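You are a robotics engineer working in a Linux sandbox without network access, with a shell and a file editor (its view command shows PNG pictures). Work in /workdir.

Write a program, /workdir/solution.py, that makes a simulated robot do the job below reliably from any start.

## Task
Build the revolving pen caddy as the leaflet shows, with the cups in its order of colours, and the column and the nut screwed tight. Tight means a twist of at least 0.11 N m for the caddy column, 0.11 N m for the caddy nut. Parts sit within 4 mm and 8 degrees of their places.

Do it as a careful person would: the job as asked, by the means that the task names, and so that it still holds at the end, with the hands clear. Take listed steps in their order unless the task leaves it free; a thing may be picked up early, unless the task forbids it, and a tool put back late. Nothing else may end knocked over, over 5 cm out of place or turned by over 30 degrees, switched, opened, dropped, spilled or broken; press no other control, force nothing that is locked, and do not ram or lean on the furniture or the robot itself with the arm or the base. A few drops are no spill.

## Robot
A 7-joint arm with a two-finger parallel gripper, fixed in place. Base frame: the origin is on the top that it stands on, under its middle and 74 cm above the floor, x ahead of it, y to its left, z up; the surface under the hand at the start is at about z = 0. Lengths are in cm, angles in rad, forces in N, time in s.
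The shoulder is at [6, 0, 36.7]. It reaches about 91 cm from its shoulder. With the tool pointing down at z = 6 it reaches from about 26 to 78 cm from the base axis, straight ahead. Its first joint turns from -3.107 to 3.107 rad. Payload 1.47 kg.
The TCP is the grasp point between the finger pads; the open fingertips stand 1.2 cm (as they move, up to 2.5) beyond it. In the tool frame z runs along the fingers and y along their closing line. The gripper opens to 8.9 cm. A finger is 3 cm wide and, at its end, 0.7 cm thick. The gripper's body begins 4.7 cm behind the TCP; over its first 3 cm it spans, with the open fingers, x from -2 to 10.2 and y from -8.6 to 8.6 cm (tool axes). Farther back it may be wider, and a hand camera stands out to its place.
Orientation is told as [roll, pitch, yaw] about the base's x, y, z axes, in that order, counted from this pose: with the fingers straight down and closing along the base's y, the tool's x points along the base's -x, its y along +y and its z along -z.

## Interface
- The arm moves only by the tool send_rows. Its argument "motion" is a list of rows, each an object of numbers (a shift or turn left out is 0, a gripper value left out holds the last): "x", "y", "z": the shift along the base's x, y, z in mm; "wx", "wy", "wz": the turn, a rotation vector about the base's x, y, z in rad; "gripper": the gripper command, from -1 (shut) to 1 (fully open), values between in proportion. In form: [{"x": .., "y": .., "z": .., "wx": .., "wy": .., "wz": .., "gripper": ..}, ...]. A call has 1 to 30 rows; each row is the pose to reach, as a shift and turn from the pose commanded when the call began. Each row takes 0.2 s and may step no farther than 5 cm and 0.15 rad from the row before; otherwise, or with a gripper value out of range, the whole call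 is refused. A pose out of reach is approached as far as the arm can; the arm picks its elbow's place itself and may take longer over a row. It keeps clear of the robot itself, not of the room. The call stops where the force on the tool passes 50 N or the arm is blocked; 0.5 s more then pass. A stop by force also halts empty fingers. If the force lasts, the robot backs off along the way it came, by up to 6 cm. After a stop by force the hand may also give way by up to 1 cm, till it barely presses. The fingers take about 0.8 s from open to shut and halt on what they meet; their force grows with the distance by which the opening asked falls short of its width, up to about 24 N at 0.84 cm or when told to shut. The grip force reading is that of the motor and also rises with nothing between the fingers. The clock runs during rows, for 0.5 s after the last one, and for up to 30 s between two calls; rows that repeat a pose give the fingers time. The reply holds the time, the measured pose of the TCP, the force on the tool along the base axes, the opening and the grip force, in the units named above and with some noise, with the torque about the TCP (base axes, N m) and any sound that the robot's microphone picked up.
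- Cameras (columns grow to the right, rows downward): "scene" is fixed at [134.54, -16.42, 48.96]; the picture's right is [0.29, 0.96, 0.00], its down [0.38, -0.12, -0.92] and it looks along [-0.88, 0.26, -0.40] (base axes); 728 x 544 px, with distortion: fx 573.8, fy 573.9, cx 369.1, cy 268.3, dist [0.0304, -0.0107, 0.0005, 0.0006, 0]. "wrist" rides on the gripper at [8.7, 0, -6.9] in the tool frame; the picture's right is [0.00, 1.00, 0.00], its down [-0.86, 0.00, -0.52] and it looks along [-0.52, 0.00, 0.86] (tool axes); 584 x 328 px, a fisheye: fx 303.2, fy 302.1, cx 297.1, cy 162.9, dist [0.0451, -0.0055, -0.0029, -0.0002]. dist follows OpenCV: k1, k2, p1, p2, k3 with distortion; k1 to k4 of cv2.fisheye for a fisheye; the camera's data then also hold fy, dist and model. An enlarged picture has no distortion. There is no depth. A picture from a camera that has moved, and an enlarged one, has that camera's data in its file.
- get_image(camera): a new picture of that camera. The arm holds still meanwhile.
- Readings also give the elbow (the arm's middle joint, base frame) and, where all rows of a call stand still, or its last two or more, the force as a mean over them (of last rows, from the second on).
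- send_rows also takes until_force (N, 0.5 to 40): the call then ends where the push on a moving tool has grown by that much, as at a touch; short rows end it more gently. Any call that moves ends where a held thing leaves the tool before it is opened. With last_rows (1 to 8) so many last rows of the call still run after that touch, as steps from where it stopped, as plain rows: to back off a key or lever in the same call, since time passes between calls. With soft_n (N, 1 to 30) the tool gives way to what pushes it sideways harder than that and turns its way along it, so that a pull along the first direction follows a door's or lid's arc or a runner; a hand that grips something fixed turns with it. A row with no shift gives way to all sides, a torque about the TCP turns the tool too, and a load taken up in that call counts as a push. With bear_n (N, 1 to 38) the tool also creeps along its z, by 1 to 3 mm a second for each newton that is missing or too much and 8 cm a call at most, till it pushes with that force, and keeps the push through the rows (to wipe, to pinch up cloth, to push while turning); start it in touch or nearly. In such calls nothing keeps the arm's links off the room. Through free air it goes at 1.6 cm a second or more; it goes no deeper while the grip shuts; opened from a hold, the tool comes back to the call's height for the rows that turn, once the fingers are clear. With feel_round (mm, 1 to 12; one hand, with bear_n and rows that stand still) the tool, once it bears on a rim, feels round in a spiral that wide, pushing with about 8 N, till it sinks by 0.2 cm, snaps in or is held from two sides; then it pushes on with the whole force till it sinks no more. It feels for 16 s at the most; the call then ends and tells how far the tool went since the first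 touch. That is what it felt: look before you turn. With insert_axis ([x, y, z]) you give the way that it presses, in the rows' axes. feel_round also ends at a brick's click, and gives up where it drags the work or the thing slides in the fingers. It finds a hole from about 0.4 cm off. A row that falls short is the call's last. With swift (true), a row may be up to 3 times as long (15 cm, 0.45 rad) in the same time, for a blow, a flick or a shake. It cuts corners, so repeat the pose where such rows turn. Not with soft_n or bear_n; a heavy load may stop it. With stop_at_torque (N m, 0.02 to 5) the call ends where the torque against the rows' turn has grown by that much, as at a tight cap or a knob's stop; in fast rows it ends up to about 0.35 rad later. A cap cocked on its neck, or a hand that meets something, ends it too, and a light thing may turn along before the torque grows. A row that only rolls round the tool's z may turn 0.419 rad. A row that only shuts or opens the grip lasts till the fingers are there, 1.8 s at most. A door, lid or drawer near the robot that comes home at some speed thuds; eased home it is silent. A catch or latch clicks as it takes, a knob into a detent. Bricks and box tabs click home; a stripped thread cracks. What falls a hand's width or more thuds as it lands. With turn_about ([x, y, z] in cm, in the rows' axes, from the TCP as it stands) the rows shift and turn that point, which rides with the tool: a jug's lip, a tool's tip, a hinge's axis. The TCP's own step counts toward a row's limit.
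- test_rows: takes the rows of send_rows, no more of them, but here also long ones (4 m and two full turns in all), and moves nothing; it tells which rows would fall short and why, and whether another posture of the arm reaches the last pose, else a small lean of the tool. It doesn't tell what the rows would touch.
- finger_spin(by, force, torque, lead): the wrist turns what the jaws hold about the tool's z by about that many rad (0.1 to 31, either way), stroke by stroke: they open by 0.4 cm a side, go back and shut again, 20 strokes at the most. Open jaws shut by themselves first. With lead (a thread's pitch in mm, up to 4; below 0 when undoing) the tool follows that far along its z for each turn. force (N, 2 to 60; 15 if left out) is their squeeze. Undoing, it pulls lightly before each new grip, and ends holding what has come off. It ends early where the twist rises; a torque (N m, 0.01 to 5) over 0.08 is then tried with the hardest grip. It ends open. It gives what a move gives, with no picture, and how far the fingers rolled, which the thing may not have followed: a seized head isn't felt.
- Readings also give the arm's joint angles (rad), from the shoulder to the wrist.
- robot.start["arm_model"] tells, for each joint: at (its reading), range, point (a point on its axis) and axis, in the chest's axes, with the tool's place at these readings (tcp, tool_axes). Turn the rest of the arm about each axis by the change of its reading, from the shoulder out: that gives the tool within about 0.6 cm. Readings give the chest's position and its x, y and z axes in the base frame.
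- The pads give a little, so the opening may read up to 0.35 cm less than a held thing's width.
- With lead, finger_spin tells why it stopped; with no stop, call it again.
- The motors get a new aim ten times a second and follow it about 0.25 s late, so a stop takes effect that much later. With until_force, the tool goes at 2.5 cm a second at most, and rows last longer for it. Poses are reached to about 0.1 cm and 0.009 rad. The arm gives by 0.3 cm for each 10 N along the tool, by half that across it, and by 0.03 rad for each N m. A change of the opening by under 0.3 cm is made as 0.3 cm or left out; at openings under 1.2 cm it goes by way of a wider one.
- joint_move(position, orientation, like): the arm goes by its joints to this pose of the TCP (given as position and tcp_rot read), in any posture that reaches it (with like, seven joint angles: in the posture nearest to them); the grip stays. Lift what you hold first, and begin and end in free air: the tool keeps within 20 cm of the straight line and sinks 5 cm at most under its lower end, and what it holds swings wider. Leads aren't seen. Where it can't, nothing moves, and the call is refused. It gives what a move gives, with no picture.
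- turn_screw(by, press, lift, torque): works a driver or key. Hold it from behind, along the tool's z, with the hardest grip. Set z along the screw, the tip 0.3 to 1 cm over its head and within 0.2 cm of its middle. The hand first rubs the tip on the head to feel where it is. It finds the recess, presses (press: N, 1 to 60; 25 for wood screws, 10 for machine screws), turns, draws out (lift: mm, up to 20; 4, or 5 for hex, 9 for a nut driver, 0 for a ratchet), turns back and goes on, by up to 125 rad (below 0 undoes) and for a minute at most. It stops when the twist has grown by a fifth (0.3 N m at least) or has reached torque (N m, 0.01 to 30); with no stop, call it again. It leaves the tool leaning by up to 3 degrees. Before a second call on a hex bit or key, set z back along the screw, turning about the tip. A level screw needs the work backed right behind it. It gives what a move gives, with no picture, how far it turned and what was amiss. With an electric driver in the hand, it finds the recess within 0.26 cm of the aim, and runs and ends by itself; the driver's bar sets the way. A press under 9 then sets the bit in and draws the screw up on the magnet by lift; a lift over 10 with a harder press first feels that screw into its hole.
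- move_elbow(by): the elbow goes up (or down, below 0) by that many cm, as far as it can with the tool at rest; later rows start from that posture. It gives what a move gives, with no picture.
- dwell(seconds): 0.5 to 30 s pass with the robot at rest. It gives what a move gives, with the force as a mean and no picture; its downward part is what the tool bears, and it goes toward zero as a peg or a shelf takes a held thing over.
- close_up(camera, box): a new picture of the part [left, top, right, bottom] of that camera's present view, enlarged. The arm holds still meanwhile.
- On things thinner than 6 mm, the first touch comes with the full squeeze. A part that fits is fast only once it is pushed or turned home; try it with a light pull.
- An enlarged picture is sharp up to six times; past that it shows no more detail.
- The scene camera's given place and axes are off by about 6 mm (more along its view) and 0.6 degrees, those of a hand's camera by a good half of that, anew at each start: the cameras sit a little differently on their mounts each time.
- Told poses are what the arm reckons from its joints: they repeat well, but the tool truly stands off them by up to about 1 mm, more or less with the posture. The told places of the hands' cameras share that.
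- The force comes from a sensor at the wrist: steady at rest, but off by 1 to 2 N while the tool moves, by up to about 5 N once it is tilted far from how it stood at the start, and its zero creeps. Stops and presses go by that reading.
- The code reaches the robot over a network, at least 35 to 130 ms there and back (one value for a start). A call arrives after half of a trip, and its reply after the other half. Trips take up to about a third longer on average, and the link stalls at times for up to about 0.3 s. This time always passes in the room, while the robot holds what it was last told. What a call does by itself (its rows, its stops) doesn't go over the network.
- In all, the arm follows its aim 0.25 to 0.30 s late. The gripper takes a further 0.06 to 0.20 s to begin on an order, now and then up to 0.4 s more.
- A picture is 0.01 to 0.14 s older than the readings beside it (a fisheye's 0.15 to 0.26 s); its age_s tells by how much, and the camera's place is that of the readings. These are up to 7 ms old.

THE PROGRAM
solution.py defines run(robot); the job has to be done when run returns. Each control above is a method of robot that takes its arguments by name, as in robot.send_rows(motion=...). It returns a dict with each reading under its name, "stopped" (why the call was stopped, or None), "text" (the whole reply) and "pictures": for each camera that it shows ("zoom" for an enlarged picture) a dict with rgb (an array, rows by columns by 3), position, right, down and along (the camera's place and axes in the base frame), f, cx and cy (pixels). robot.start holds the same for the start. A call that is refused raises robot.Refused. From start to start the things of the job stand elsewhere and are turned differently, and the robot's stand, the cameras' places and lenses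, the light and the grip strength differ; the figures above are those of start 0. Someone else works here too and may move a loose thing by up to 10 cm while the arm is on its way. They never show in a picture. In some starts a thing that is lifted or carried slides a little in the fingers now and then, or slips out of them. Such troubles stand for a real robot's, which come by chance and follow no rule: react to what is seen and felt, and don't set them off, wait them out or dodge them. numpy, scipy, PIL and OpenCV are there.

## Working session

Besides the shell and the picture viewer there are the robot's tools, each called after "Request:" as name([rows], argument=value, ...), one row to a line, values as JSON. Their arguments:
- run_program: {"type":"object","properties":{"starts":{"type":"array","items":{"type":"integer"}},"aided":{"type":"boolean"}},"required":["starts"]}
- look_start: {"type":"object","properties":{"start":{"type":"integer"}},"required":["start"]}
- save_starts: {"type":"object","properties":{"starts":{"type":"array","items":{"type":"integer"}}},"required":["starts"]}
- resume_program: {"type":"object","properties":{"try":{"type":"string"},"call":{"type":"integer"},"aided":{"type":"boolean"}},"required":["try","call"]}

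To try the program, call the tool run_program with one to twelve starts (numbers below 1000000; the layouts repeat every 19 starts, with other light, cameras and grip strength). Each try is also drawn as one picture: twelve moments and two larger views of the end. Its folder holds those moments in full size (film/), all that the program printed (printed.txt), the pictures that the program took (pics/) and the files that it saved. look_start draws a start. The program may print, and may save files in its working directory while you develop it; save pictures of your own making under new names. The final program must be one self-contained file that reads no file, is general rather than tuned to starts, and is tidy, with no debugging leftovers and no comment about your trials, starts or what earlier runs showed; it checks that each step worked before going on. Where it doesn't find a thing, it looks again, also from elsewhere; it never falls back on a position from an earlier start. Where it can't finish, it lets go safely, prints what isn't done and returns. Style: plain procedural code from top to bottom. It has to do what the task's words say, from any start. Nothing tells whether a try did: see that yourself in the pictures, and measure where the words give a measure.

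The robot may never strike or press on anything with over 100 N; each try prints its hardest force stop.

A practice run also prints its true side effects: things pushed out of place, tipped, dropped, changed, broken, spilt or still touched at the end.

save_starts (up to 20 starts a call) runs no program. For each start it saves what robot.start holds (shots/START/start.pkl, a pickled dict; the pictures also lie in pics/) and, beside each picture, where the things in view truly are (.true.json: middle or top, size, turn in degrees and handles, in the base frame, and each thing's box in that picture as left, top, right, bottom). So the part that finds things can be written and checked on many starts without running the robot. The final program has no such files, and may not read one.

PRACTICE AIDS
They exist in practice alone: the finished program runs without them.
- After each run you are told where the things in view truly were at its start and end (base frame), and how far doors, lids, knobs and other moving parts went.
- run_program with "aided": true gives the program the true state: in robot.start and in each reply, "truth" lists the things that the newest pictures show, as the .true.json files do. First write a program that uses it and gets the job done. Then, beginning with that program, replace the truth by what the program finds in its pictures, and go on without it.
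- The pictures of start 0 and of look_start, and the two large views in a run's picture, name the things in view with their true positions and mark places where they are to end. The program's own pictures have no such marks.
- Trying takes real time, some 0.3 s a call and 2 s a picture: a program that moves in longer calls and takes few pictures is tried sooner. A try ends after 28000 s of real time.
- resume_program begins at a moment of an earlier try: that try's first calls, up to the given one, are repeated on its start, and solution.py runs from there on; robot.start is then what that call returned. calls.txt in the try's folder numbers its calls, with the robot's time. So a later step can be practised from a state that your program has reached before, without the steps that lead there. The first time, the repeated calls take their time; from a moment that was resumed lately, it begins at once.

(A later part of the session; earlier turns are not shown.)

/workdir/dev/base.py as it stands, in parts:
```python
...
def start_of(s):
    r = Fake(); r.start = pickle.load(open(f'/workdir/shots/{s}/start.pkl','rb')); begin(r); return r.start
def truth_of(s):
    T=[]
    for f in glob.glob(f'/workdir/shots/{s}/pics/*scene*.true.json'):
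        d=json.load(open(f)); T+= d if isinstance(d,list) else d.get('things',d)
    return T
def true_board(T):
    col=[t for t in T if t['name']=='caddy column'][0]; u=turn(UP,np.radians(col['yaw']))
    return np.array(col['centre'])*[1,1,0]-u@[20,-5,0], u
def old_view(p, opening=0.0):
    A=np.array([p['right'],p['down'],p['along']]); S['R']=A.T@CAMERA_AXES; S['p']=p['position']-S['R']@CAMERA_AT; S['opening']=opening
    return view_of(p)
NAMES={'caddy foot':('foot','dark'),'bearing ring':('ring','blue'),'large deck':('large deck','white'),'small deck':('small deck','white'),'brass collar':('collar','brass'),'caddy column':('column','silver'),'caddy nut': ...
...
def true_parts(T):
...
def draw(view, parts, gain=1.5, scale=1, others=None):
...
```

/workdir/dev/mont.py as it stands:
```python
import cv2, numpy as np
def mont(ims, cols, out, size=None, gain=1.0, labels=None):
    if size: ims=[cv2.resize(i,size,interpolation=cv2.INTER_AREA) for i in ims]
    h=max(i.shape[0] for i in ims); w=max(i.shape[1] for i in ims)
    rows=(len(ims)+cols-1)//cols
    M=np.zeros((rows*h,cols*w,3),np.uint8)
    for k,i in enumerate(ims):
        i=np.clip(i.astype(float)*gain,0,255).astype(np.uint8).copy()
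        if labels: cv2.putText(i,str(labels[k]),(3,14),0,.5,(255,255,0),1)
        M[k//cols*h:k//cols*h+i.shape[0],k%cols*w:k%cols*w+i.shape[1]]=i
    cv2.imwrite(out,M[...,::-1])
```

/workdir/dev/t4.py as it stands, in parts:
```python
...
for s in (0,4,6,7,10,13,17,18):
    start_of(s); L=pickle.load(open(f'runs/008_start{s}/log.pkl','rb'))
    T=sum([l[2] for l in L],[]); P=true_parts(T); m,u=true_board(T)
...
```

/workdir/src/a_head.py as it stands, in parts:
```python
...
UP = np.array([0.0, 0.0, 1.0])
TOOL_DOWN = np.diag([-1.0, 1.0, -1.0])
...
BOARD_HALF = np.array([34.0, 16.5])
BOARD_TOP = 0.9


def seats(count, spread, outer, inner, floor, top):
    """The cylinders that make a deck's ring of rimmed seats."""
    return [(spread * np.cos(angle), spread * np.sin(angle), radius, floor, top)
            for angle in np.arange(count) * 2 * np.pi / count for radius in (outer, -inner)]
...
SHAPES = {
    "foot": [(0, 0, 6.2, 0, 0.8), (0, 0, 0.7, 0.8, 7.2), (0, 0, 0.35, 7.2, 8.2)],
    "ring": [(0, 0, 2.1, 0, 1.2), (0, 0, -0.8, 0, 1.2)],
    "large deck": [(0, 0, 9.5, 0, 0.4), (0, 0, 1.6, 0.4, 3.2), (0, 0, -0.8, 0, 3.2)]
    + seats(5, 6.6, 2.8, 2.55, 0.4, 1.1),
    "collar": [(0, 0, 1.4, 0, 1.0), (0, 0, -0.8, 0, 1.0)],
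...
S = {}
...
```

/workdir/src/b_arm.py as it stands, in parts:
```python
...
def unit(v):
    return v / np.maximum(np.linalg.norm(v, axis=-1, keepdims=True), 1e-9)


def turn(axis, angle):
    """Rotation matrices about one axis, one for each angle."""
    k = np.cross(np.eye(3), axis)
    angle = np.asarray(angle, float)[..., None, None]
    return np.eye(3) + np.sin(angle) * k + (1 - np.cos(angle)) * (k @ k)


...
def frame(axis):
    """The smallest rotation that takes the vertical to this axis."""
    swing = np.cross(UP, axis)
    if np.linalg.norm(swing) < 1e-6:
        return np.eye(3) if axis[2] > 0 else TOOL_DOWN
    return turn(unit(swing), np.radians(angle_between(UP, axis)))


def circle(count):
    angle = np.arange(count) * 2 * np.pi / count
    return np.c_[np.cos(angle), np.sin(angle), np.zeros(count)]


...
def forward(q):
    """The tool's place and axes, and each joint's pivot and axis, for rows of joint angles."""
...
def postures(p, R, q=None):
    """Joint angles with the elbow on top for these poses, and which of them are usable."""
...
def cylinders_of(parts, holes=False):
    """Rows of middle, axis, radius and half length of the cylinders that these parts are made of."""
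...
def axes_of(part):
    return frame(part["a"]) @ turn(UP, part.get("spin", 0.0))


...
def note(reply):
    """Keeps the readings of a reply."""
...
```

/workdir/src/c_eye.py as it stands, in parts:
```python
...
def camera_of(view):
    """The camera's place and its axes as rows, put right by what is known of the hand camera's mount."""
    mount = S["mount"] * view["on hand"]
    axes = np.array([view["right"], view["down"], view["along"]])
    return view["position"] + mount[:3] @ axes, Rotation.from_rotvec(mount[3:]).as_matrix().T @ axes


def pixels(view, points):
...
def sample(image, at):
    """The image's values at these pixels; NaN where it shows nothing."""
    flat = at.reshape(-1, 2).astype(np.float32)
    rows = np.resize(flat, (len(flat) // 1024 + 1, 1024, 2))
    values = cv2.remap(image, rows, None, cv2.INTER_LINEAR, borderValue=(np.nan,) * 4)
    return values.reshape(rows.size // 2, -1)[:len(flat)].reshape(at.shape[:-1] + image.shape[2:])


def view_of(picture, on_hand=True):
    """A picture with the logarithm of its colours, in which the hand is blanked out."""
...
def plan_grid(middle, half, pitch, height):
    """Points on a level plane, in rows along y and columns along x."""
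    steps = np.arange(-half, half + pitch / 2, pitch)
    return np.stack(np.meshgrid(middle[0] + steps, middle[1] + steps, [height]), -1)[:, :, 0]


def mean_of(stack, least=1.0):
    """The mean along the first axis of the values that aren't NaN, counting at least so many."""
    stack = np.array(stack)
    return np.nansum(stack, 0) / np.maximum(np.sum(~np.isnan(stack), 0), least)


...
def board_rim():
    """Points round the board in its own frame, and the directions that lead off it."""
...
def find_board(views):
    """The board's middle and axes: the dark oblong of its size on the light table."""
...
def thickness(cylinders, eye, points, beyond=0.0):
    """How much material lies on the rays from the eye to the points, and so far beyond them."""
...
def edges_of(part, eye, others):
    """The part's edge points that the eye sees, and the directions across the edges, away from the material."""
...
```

```bash
cd /workdir
cat >> src/c_eye.py <<'E'


def match(view, image, points, across, tangents, reach):
    """For each edge point: how far across it the image has an edge, how clear that is, and the pixel size.

    An image of one layer tells where a colour is, and counts only edges that lead out of it."""
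    at = pixels(view, points)
    step = (pixels(view, points + 0.01 * across) - at) / 0.01
    side = unit(pixels(view, points + 0.01 * tangents) - at)
    pixel = 1 / np.linalg.norm(step, axis=1)
    pitch = np.maximum(pixel, reach / 20)
    count = int(np.clip(reach / np.median(pitch), 2, 20))
    line = at[:, None] + (np.arange(-count - 2, count + 3) * pitch[:, None])[..., None] * step[:, None]
    profile = sum(sample(image, line + shift * side[:, None]) for shift in (-1.5, 0, 1.5)) / 3
    change = profile[:, 2:] - profile[:, :-2]
    strength = np.linalg.norm(change, axis=2) if image.ndim == 3 else np.maximum(-0.5 * change, 0)
    shown = ~np.isnan(strength[:, count:count + 3]).any(1)
    before, peak, after = (np.nan_to_num(strength[:, k:2 * count + 1 + k]) for k in range(3))
    clear = np.where((peak >= before) & (peak > after), peak ** 2 / (peak ** 2 + 0.01), 0)
    index = np.arange(-count, count + 1)
    best = np.arange(len(at)), np.argmax(clear * np.exp(-(index / count) ** 2), 1)
    finer = (after - before)[best] / np.maximum(2 * (2 * peak - before - after)[best], 1e-6)
    return (index[best[1]] + np.clip(finer, -0.5, 0.5)) * pitch, np.where(shown, clear[best], np.nan), pixel


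def observe(part, view, reach, by_colour, others):
    """Matches a part's edges in one picture; by colour, only those of its outline."""
    eye = camera_of(view)[0]
    points, across, tangents = edges_of(part, eye, others)
    keep = ~np.isnan(sample(view["log"], pixels(view, points))[:, 0])
    if by_colour:
        keep &= thickness(cylinders_of([part]), eye, points + 0.12 * across, 50.0) == 0
    if keep.sum() < 8:
        return None
    points, across, tangents = points[keep], across[keep], tangents[keep]
    image = colour_map(view, part["colour"]) if by_colour else view["log"]
    offset, clear, pixel = match(view, image, points, across, tangents, reach)
    keep = ~np.isnan(clear)
    return [v[keep] for v in (points, across, offset, clear, pixel)] if keep.sum() >= 8 else None


def middle_of(part):
    return part["p"] + part["a"] * height_of(part) / 2


def height_of(part):
    return max(high for *_, high in SHAPES[part["shape"]])


def moved(part, shift, spin):
    """The part shifted, and turned about its middle."""
    axes = Rotation.from_rotvec(spin).as_matrix() @ axes_of(part)
    level = frame(axes[:, 2]).T @ axes[:, 0]
    return dict(part, p=middle_of(part) + shift - axes[:, 2] * height_of(part) / 2, a=axes[:, 2],
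                spin=np.arctan2(level[1], level[0]))


def fit(parts, views, reaches, by_colour=False, slack=FREE, axes=np.eye(3), others=(), mount=False):
    """Moves parts till their edges lie on those in the pictures; with mount, the hand camera moves too.

    slack tells how far they may be expected to shift along these axes and to turn about them."""
    parts, blocking = list(parts), cylinders_of(others)
    stiffness = np.r_[np.tile(slack, len(parts)), np.array([0.4] * 3 + [0.008] * 3) * (mount + 1e-4)] ** -2.0
    gone = np.r_[np.zeros(6 * len(parts)), S["mount"] * mount]
    for reach in reaches:
        rows, offsets, weights, spreads = [], [], [], []
        for (k, part), view in itertools.product(enumerate(parts), views):
            seen = observe(part, view, reach, by_colour, blocking)
            if seen:
                points, across, offset, clear, pixel = seen
                eye, camera = camera_of(view)
                rows.append(np.zeros((len(points), len(gone))))
                rows[-1][:, 6 * k:6 * k + 6] = np.c_[across @ axes, np.cross(points - middle_of(part), across) @ axes]
                rows[-1][:, -6:] = -np.c_[across @ camera.T, np.cross(points - eye, across) @ camera.T] * mount
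                offsets.append(offset)
                weights.append(clear * min(1.0, 60 / len(points)))
                spreads.append(np.sqrt((0.5 * pixel) ** 2 + (0.12 * reach) ** 2 + 0.012 ** 2))
        if not rows:
            break
        J, offset, weight, spread = np.vstack(rows), *map(np.concatenate, (offsets, weights, spreads))
        step = np.zeros(len(gone))
        for tolerance in (8.0, 4.0, 2.0, 1.5, 1.5):
            trust = weight / spread ** 2 / (1 + ((offset - J @ step) / (tolerance * spread)) ** 2) ** 1.5
            step = np.linalg.solve((J.T * trust) @ J + np.diag(stiffness), (J.T * trust) @ offset - stiffness * gone)
        gone += step
        parts = [moved(part, axes @ own[:3], axes @ own[3:]) for part, own in zip(parts, step.reshape(-1, 6))]
        if mount:
            S["mount"] = gone[-6:].copy()
    return parts


def support(part, views, by_colour=False, others=()):
    """The share of the part's edge points that the pictures bear out, and how many were in sight."""
    found = [observe(part, view, 0.12, by_colour, cylinders_of(others)) for view in views]
    borne = [clear * np.exp(-(offset / np.hypot(1.3 * pixel, 0.12 if by_colour else 0.05)) ** 2)
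             for _, _, offset, clear, pixel in filter(None, found)]
    borne = np.concatenate(borne + [[]])
    return borne.sum() / max(len(borne), 20), len(borne)
E
python - <<'E'
h=open('/workdir/src/a_head.py').read()
h=h.replace('BOARD_TOP = 0.9\n','''BOARD_TOP = 0.9

# How far a fit may shift a part along three axes and turn it about them.
FREE = (3.0, 3.0, 3.0, 0.5, 0.5, 0.5)
STANDING = (3.0, 3.0, 0.02, 0.002, 0.002, 0.5)
''')
open('/workdir/src/a_head.py','w').write(h)
E
cat > dev/t5.py <<'E'
exec(open('dev/base.py').read())
start_of(8)
L=pickle.load(open('runs/004_start8/log.pkl','rb'))
ims=[]
for k in ['caddy foot', 'large deck', 'small deck', 'caddy column']:
    r=L[k]; note(r); v=view_of(r['pictures']['zoom'])
    P=[p for p in true_parts(r.get('truth',truth_of(8))) if (p['shape'],p['colour'])==NAMES[k]]
    t=time.time(); Q=fit(P,[v],[.5,.5,.3,.2,.1],slack=STANDING); print(k,Q[0]['p']-P[0]['p'],np.degrees([Q[0]['spin'],P[0]['spin']]),support(Q[0],[v]),time.time()-t)
    im=draw(v,Q,1.2,1.5); im[cv2.resize(np.isnan(v['log'][...,0]).astype(np.uint8),None,fx=1.5,fy=1.5)>0,0]=120
    ims.append(im)
mont(ims,2,'dev/a.png')
E
python dev/t5.py
```

```text
Traceback (most recent call last):
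  File "/workdir/dev/t5.py", line 6, in <module>
    r=L[k]; note(r); v=view_of(r['pictures']['zoom'])
            ~~~~^^^
  File "/workdir/src/b_arm.py", line 182, in note
    S["p"], S["q"] = np.array(reply["position"], float), np.array(reply["joint angles"], float)
                              ~~~~~^^^^^^^^^^^^
KeyError: 'position'
```

View /workdir/dev/a.png

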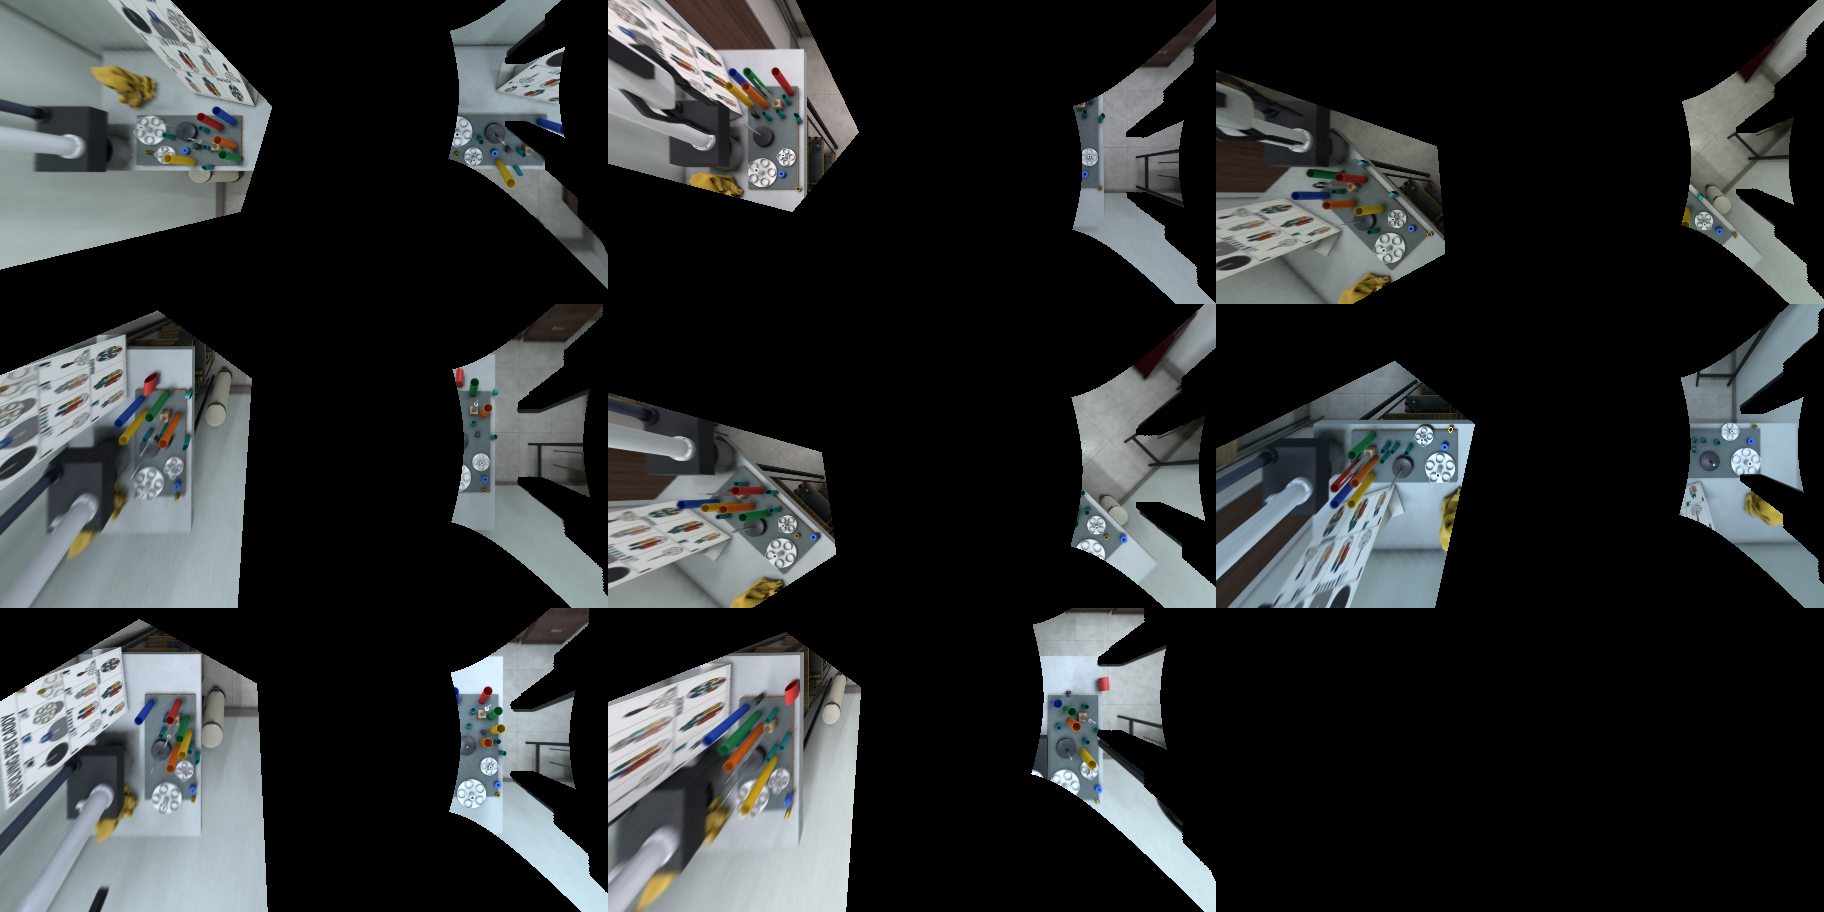

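```bash
cd /workdir && sed -i "s|r=L\[k\]; note(r); v=view_of(r\['pictures'\]\['zoom'\])|r=L[k]; v=old_view(r['pictures']['zoom'],8.9)|" dev/t5.py && python dev/t5.py
```

```text
caddy foot [ 0.31 -0.3   0.03] [89. 90.] (np.float64(0.5194259534647413), 179) 0.017158985137939453
large deck [ 0.21 -0.28 -0.01] [91.79 90.  ] (np.float64(0.2873069317899684), 731) 0.02222585678100586
small deck [ 0.2  -0.32 -0.01] [89.84 90.  ] (np.float64(0.5720869803365168), 491) 0.019199371337890625
caddy column [ 0.11 -0.32 -0.01] [89.09 90.  ] (np.float64(0.6679898347214639), 138) 0.01718449592590332
```

View /workdir/dev/a.png

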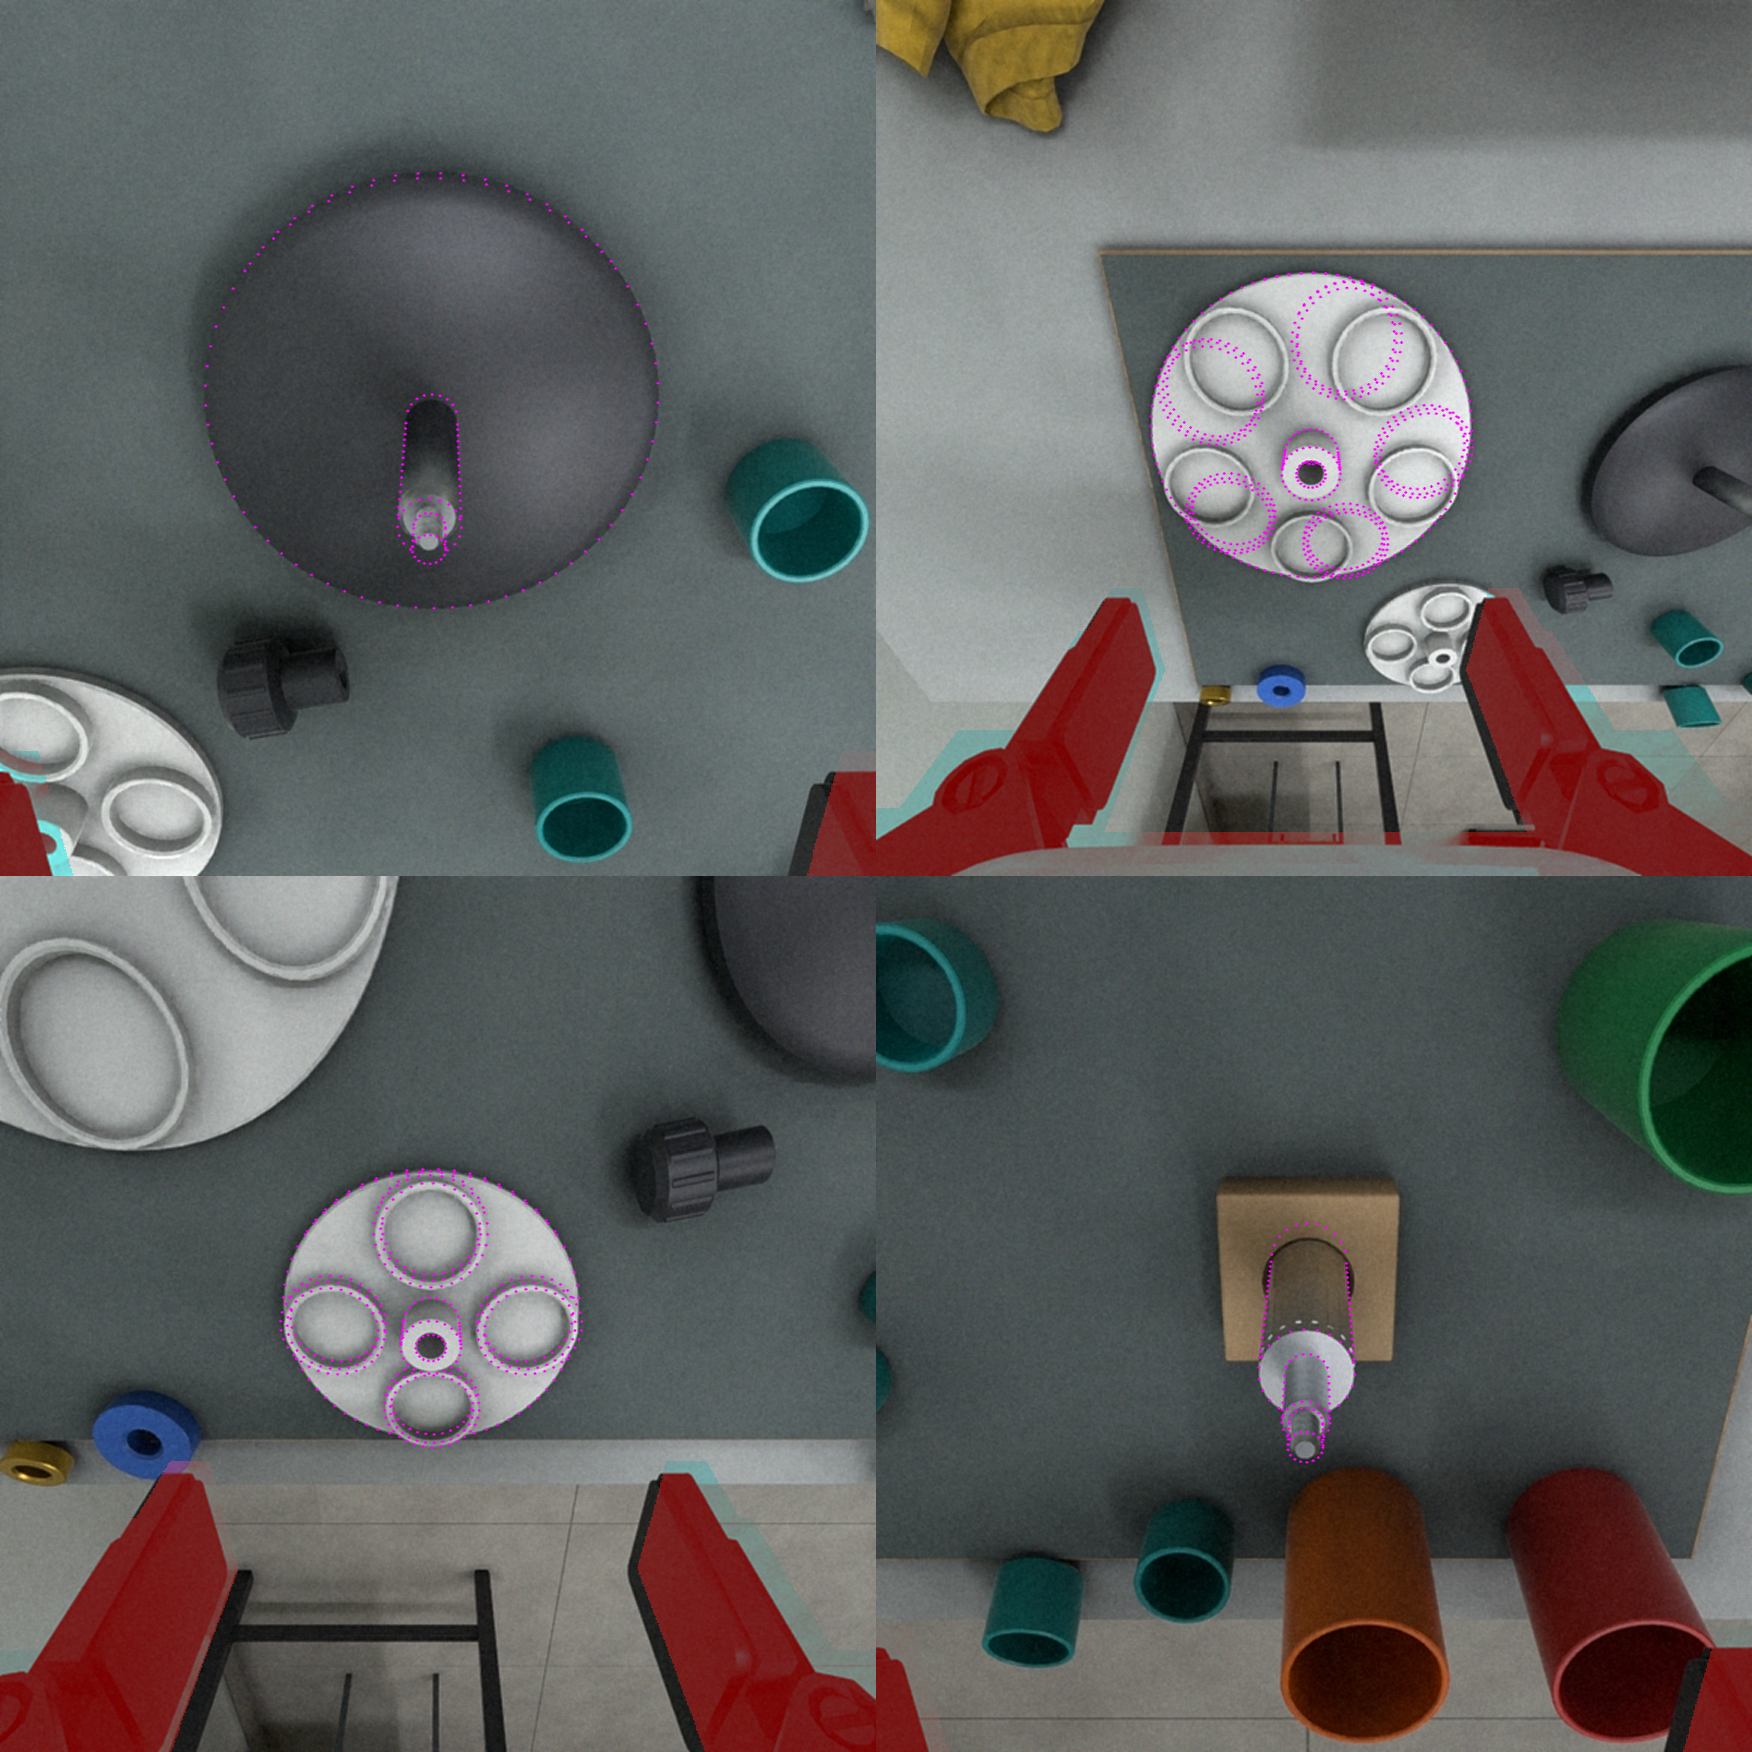

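```bash
cd /workdir && cat >> src/c_eye.py <<'E'


# ---------------------------------------------------------------- other things on the table

def rays_of(view, at):
    """The directions in which the hand camera sees these pixels."""
    off = (at - [view["cx"], view["cy"]]) / [view["f"], view["fy"]]
    angles = np.linspace(0, 1.3, 200)
    angle = np.interp(np.linalg.norm(off, axis=1), angles * np.polyval(np.r_[view["dist"][::-1], 1], angles ** 2), angles)
    return np.c_[unit(off) * np.sin(angle)[:, None], np.cos(angle)] @ camera_of(view)[1]


def raised_marks(views):
    """The places of the marks above the table that two pictures have in common."""
    finder, marks, places = cv2.SIFT_create(contrastThreshold=0.02), [], [np.zeros((0, 3))]
    for view in views:
        grey = cv2.normalize(cv2.cvtColor(view["rgb"], cv2.COLOR_RGB2GRAY), None, 0, 255, cv2.NORM_MINMAX)
        spots, looks = finder.detectAndCompute(grey, np.uint8(~np.isnan(view["log"][..., 0])))
        if len(spots) > 10:
            marks.append((camera_of(view)[0], rays_of(view, cv2.KeyPoint_convert(spots)), unit(np.sqrt(looks))))
    for (eye, rays, looks), (other_eye, other_rays, other_looks) in itertools.combinations(marks, 2):
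        base, cosine = other_eye - eye, rays @ other_rays.T
        far = ((rays @ base)[:, None] - cosine * (other_rays @ base)) / np.maximum(1 - cosine ** 2, 1e-6)
        height = eye[2] + far * rays[:, 2:]
        meet = (np.abs(unit(np.cross(rays, base)) @ other_rays.T) < 0.025) & (cosine < 0.98)
        likeness = np.where(meet & (far > 10) & (height < 34), looks @ other_looks.T, 0)
        second, first = np.sort(likeness, 1)[:, -2:].T
        best = likeness.argmax(1)
        sure = (first > 0.87) & (1 - first < 0.7 * (1 - second)) & (likeness.argmax(0)[best] == np.arange(len(best)))
        places.append((eye + rays * far[np.arange(len(best)), best][:, None])[sure])
    places = np.vstack(places)
    return places[places[:, 2] > 2.5]
E
cat > dev/t6.py <<'E'
exec(open('dev/base.py').read())
import matplotlib; matplotlib.use('Agg'); import matplotlib.pyplot as plt
fig,ax=plt.subplots(4,4,figsize=(17,15)); ax=ax.ravel(); k=0
for s in (0,4,6,7,10,13,17,18):
    start_of(s); L=pickle.load(open(f'runs/008_start{s}/log.pkl','rb'))
    T=sum([l[2] for l in L],[]); m,u=true_board(T)
    for tags in ('sweep','board'):
        V=[old_view(p) for t,p,_ in L if t==tags]
        t=time.time(); X=raised_marks(V); print(s,tags,len(X),round(time.time()-t,2), end=' | ')
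        if tags=='sweep': sc,mid,A=find_board(V); print(sc,(mid-m)[:2],np.degrees(np.arcsin(np.cross(u[:,0],A[:,0])[2])),end=' | ')
        a=ax[k];k+=1; a.scatter(X[:,0],X[:,1],c=X[:,2],s=8,vmin=0,vmax=30,cmap='jet'); a.set_xlim(-40,100); a.set_ylim(-70,80); a.set_aspect(1); a.set_title(f'{s} {tags}')
        B=m+board_rim()[0]@u.T; a.plot(B[:,0],B[:,1],'k.',ms=1)
    print()
plt.tight_layout(); plt.savefig('dev/a.png',dpi=90)
E
python dev/t6.py
```

```text
Traceback (most recent call last):
  File "/workdir/dev/t6.py", line 2, in <module>
    import matplotlib; matplotlib.use('Agg'); import matplotlib.pyplot as plt
    ^^^^^^^^^^^^^^^^^
ModuleNotFoundError: No module named 'matplotlib'
```

```bash
cd /workdir && cat >> dev/base.py <<'E'
def plot(X, m=None, u=None, k=2.5):
    im=np.full((int(150*k),int(140*k),3),255,np.uint8)
    f=lambda p:(int((p[0]+40)*k),int((80-p[1])*k))
    cv2.rectangle(im,f((-14,-14)),f((14,21)),(150,150,150),1)
    if m is not None:
        for b in m+board_rim()[0]@u.T: cv2.circle(im,f(b),1,(0,0,0),-1)
    for x in X:
        c=cv2.applyColorMap(np.uint8([[np.clip(x[2]/30*255,0,255)]]),cv2.COLORMAP_JET)[0,0][::-1]
        cv2.circle(im,f(x),2,tuple(int(v) for v in c),-1)
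    cv2.rectangle(im,(0,0),(im.shape[1]-1,20),(0,0,0),-1)
    return im
E
cat > dev/t6.py <<'E'
exec(open('dev/base.py').read())
ims=[];lab=[]
for s in (0,4,6,7,10,13,17,18):
    start_of(s); L=pickle.load(open(f'runs/008_start{s}/log.pkl','rb'))
    T=sum([l[2] for l in L],[]); m,u=true_board(T)
    for tags in ('sweep','board'):
        V=[old_view(p) for t,p,_ in L if t==tags]
        t=time.time(); X=raised_marks(V); print(s,tags,len(X),round(time.time()-t,2), end=' | ')
        if tags=='sweep': sc,mid,A=find_board(V); print(sc,(mid-m)[:2],np.degrees(np.arcsin(np.cross(u[:,0],A[:,0])[2])),end=' | ')
        ims.append(plot(X,m,u)); lab.append(f'{s} {tags}')
    print()
mont(ims,4,'dev/a.png',labels=lab)
E
python dev/t6.py
```

```text
0 sweep 313 0.57 | 9.920028 [ 0.  -0.5] 2.0000000000000098 | 0 board 629 0.76 | 
4 sweep 309 0.32 | 11.865991 [ 0.5 -1. ] 0.0 | 4 board 437 0.21 | 
6 sweep 238 0.19 | 11.425081 [ 1.  -0.5] -1.999999999999993 | 6 board 576 0.25 | 
7 sweep 235 0.18 | 10.119052 [-0.5 -1. ] 0.0 | 7 board 356 0.23 | 
10 sweep 215 0.2 | 11.487524 [ 0.  -0.5] -1.999999999999993 | 10 board 526 0.24 | 
13 sweep 122 0.22 | 8.555881 [ 0.5 -1. ] 0.0 | 13 board 508 0.28 | 
17 sweep 203 0.23 | 11.622959 [ 0.  -0.5] -2.0000000000000027 | 17 board 406 0.26 | 
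18 sweep 353 0.33 | 7.874757 [ 0.5 -2. ] 0.0 | 18 board 665 0.39 | 
```

View /workdir/dev/a.png

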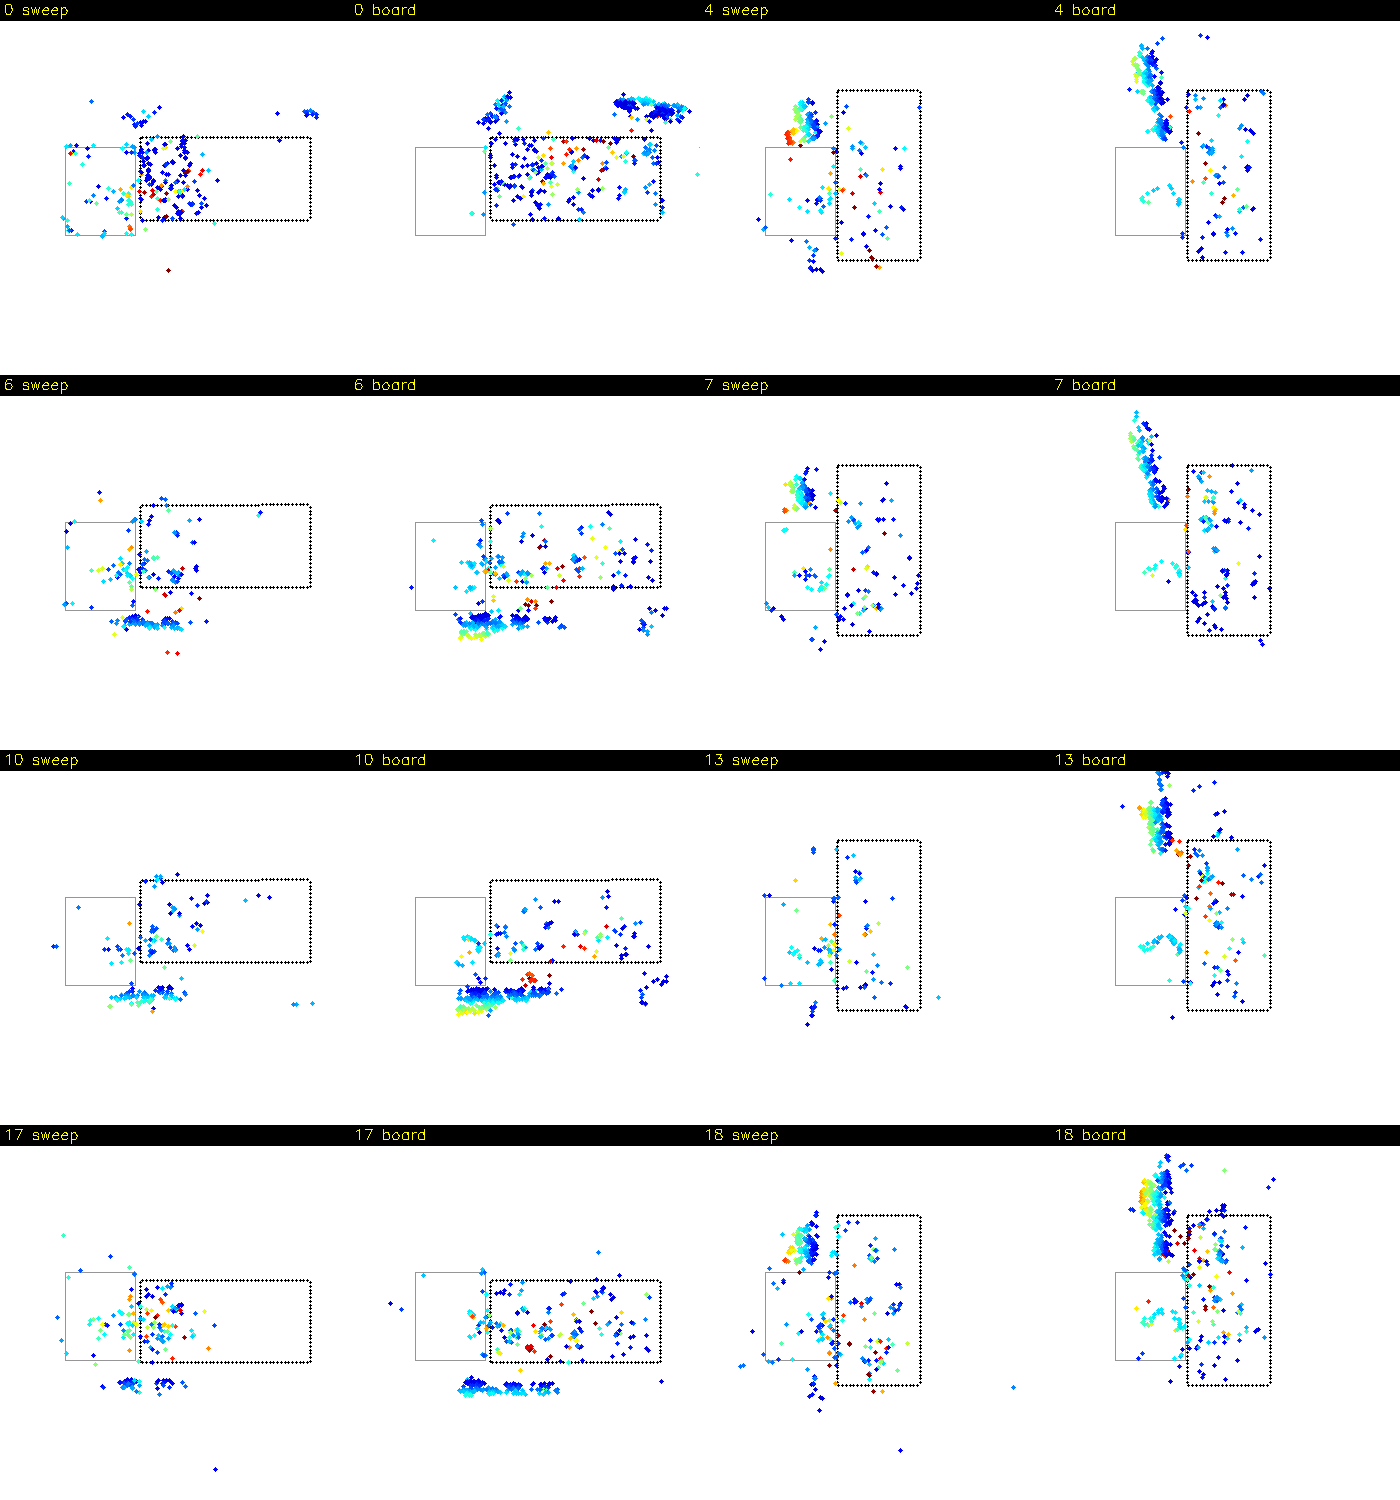

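```bash
cd /workdir && cat > dev/t7.py <<'E'
exec(open('dev/base.py').read())
az=lambda p: np.degrees(np.arctan2(p[...,1],p[...,0]-6)).round()
for s in range(19):
    st=start_of(s); c=st['pictures']['scene']; m,u=true_board(truth_of(s))
    hit=c['position']-c['along']*c['position'][2]/c['along'][2]
    B=az(m+board_rim()[0]@u.T)
    print(s,hit[:2],az(hit),'board',az(m),B.min(),B.max(),'hand',az(S['p']))
print(S['range'].T, S['pivots'], S['zero'])
for r,z in ((44,56),(36,50),(30,45),(23,27),(23,35),(20,20),(30,42)):
    q,ok=postures(np.array([6+r,0,z]),turn(UP,np.pi)@TOOL_DOWN); print(r,z,q,ok,forward(q)[2][0,3])
E
python dev/t7.py; grep -h -A3 -i "stop" runs/008_start3/calls.txt | head; tail -5 runs/008_start3/calls.txt | cut -c1-400
```

```text
0 [27.57 15.79] 36.0 board 11.0 -36.0 68.0 hand 53.0
1 [24.69 -2.04] -6.0 board 18.0 -59.0 72.0 hand 48.0
2 [25.21 23.42] 51.0 board 21.0 -69.0 78.0 hand -12.0
3 [27.99  2.91] 8.0 board 16.0 -51.0 66.0 hand 53.0
4 [30.68 -0.93] -2.0 board 21.0 -69.0 78.0 hand 39.0
5 [ 11.29 -15.28] -71.0 board 61.0 -12.0 115.0 hand 77.0
6 [36.85 21.62] 35.0 board 15.0 -24.0 70.0 hand -7.0
7 [31.38 25.53] 45.0 board 21.0 -69.0 78.0 hand -3.0
8 [22.09 28.22] 60.0 board 18.0 -59.0 72.0 hand 42.0
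9 [ 17.32 -35.4 ] -72.0 board -61.0 -113.0 -29.0 hand -9.0
10 [ 22.39 -13.41] -39.0 board 15.0 -24.0 70.0 hand 19.0
11 [25.38 12.95] 34.0 board 61.0 -12.0 115.0 hand 82.0
12 [21.1  -5.73] -21.0 board 18.0 -59.0 72.0 hand 44.0
13 [-0.32 -8.46] -127.0 board 21.0 -69.0 78.0 hand 15.0
14 [  9.05 -39.48] -86.0 board -61.0 -113.0 -29.0 hand -12.0
15 [28.89 -8.06] -19.0 board 2.0 -55.0 60.0 hand 11.0
16 [17.24  3.35] 17.0 board 18.0 -59.0 72.0 hand 24.0
17 [41.87 12.09] 19.0 board 2.0 -55.0 60.0 hand 50.0
18 [  0.85 -22.17] -103.0 board 21.0 -69.0 78.0 hand 72.0
[[-3.05 -2.02 -3.05 -0.05 -3.05 -1.66 -3.05]
 [ 3.05  2.06  3.05  3.16  3.05  3.11  3.05]] [[ 5.99 -0.01 36.7 ]
 [ 5.99 -0.01 36.7 ]
 [ 4.46 -3.27 65.78]
 [ 6.13  1.67 66.42]
 [17.29 34.29 59.75]
 [17.29 34.29 59.75]
 [19.78 41.47 50.05]] [ 1.13 -0.12  0.11  2.11  0.01  1.16 -1.9 ]
44 56 [[ 0.   -0.03  0.    1.4   0.    1.77  0.  ]] [ True] [10.42 -0.01 66.14]
36 50 [[ 0.   -0.37  0.    1.91  0.    1.6   0.  ]] [ True] [ 0.39 -0.02 65.94]
30 45 [[ 0.   -0.6   0.    2.23  0.    1.51  0.  ]] [ True] [-6.23 -0.02 63.84]
23 27 [[ 0.   -0.86  0.    2.89  0.    1.11  0.  ]] [ True] [-12.76  -0.03  59.82]
23 35 [[ 0.   -0.9   0.    2.68  0.    1.37  0.  ]] [ True] [-13.71  -0.03  59.02]
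20 20 [[ 0.   -0.9   0.    3.11 -0.    0.92  0.  ]] [False] [-13.61  -0.03  59.1 ]
30 42 [[ 0.   -0.61  0.    2.32  0.    1.43  0.  ]] [ True] [-6.59 -0.02 63.68]
12 18.5 s get_image
13 18.6 s get_image
14 21.4 s joint_move
15 21.5 s get_image
16 24.7 s joint_move
```

```bash
cd /workdir && tail -8 runs/008_start3/printed.txt | cut -c1-700; ls runs/008_start3 runs/008_start3/film; cat > dev/t8.py <<'E'
exec(open('dev/base.py').read())
ims=[]
for s in (0,4,6,17,3,5,9):
    start_of(s); m,u=true_board(truth_of(s))
    fs=sorted(glob.glob(f'runs/008_start{s}/pics/*wrist.json')); V=[]
    for f in fs:
        if 'true' in f: continue
        d=json.load(open(f)); d={k:(np.array(v) if isinstance(v,list) else v) for k,v in d.items()}
        if 'position' not in d: print(d); break
        d['rgb']=cv2.imread(f[:-4]+'png')[...,::-1].copy(); V.append(old_view(d))
    V=V[1:]+[view_of(S['robot'].start['pictures']['scene'],False)]
    g=plan_grid((0,0),90,.4,0); g=m+g@u.T
    im=np.clip((np.exp(mean_of([sample(v['log'],pixels(v,g)) for v in V]))-12)*1.6,0,255).astype(np.uint8)
    for v in (40,50,60,70): im[int((v+90)/.4),::6]=(255,0,0)
    for v in (-70,-60,60,70): im[::6,int((v+90)/.4)]=(255,0,0)
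    for c in ((-14,-14),(-14,21),(14,21),(14,-14),(6,0)):
        b=((np.r_[c,0]-m)@u+90)/.4; cv2.circle(im,(int(b[0]),int(b[1])),3,(0,255,0),-1)
    ims.append(im[::-1])
mont(ims,4,'dev/a.png')
E
python dev/t8.py
```

```text
    travel(*best[1:]); shot('board')
    ~~~~~~^^^^^^^^^^^
  File "solution.py", line 272, in travel
    joint_move(q, (p, R))
    ~~~~~~~~~~^^^^^^^^^^^
  File "solution.py", line 254, in joint_move
    raise Trouble("stopped on the way: " + reply["stopped"])
<run_path>.Trouble: stopped on the way: the arm was blocked (upper arm on something outside); the commanded pose is now the measured one
runs/008_start3:
calls.txt
film
film.png
pics
printed.txt
solution.py

runs/008_start3/film:
00_0s.png
01_0s.png
02_10s.png
03_10s.png
04_16s.png
05_16s.png
06_19s.png
07_19s.png
08_25s.png
09_25s.png
10_25s.png
11_25s.png
```

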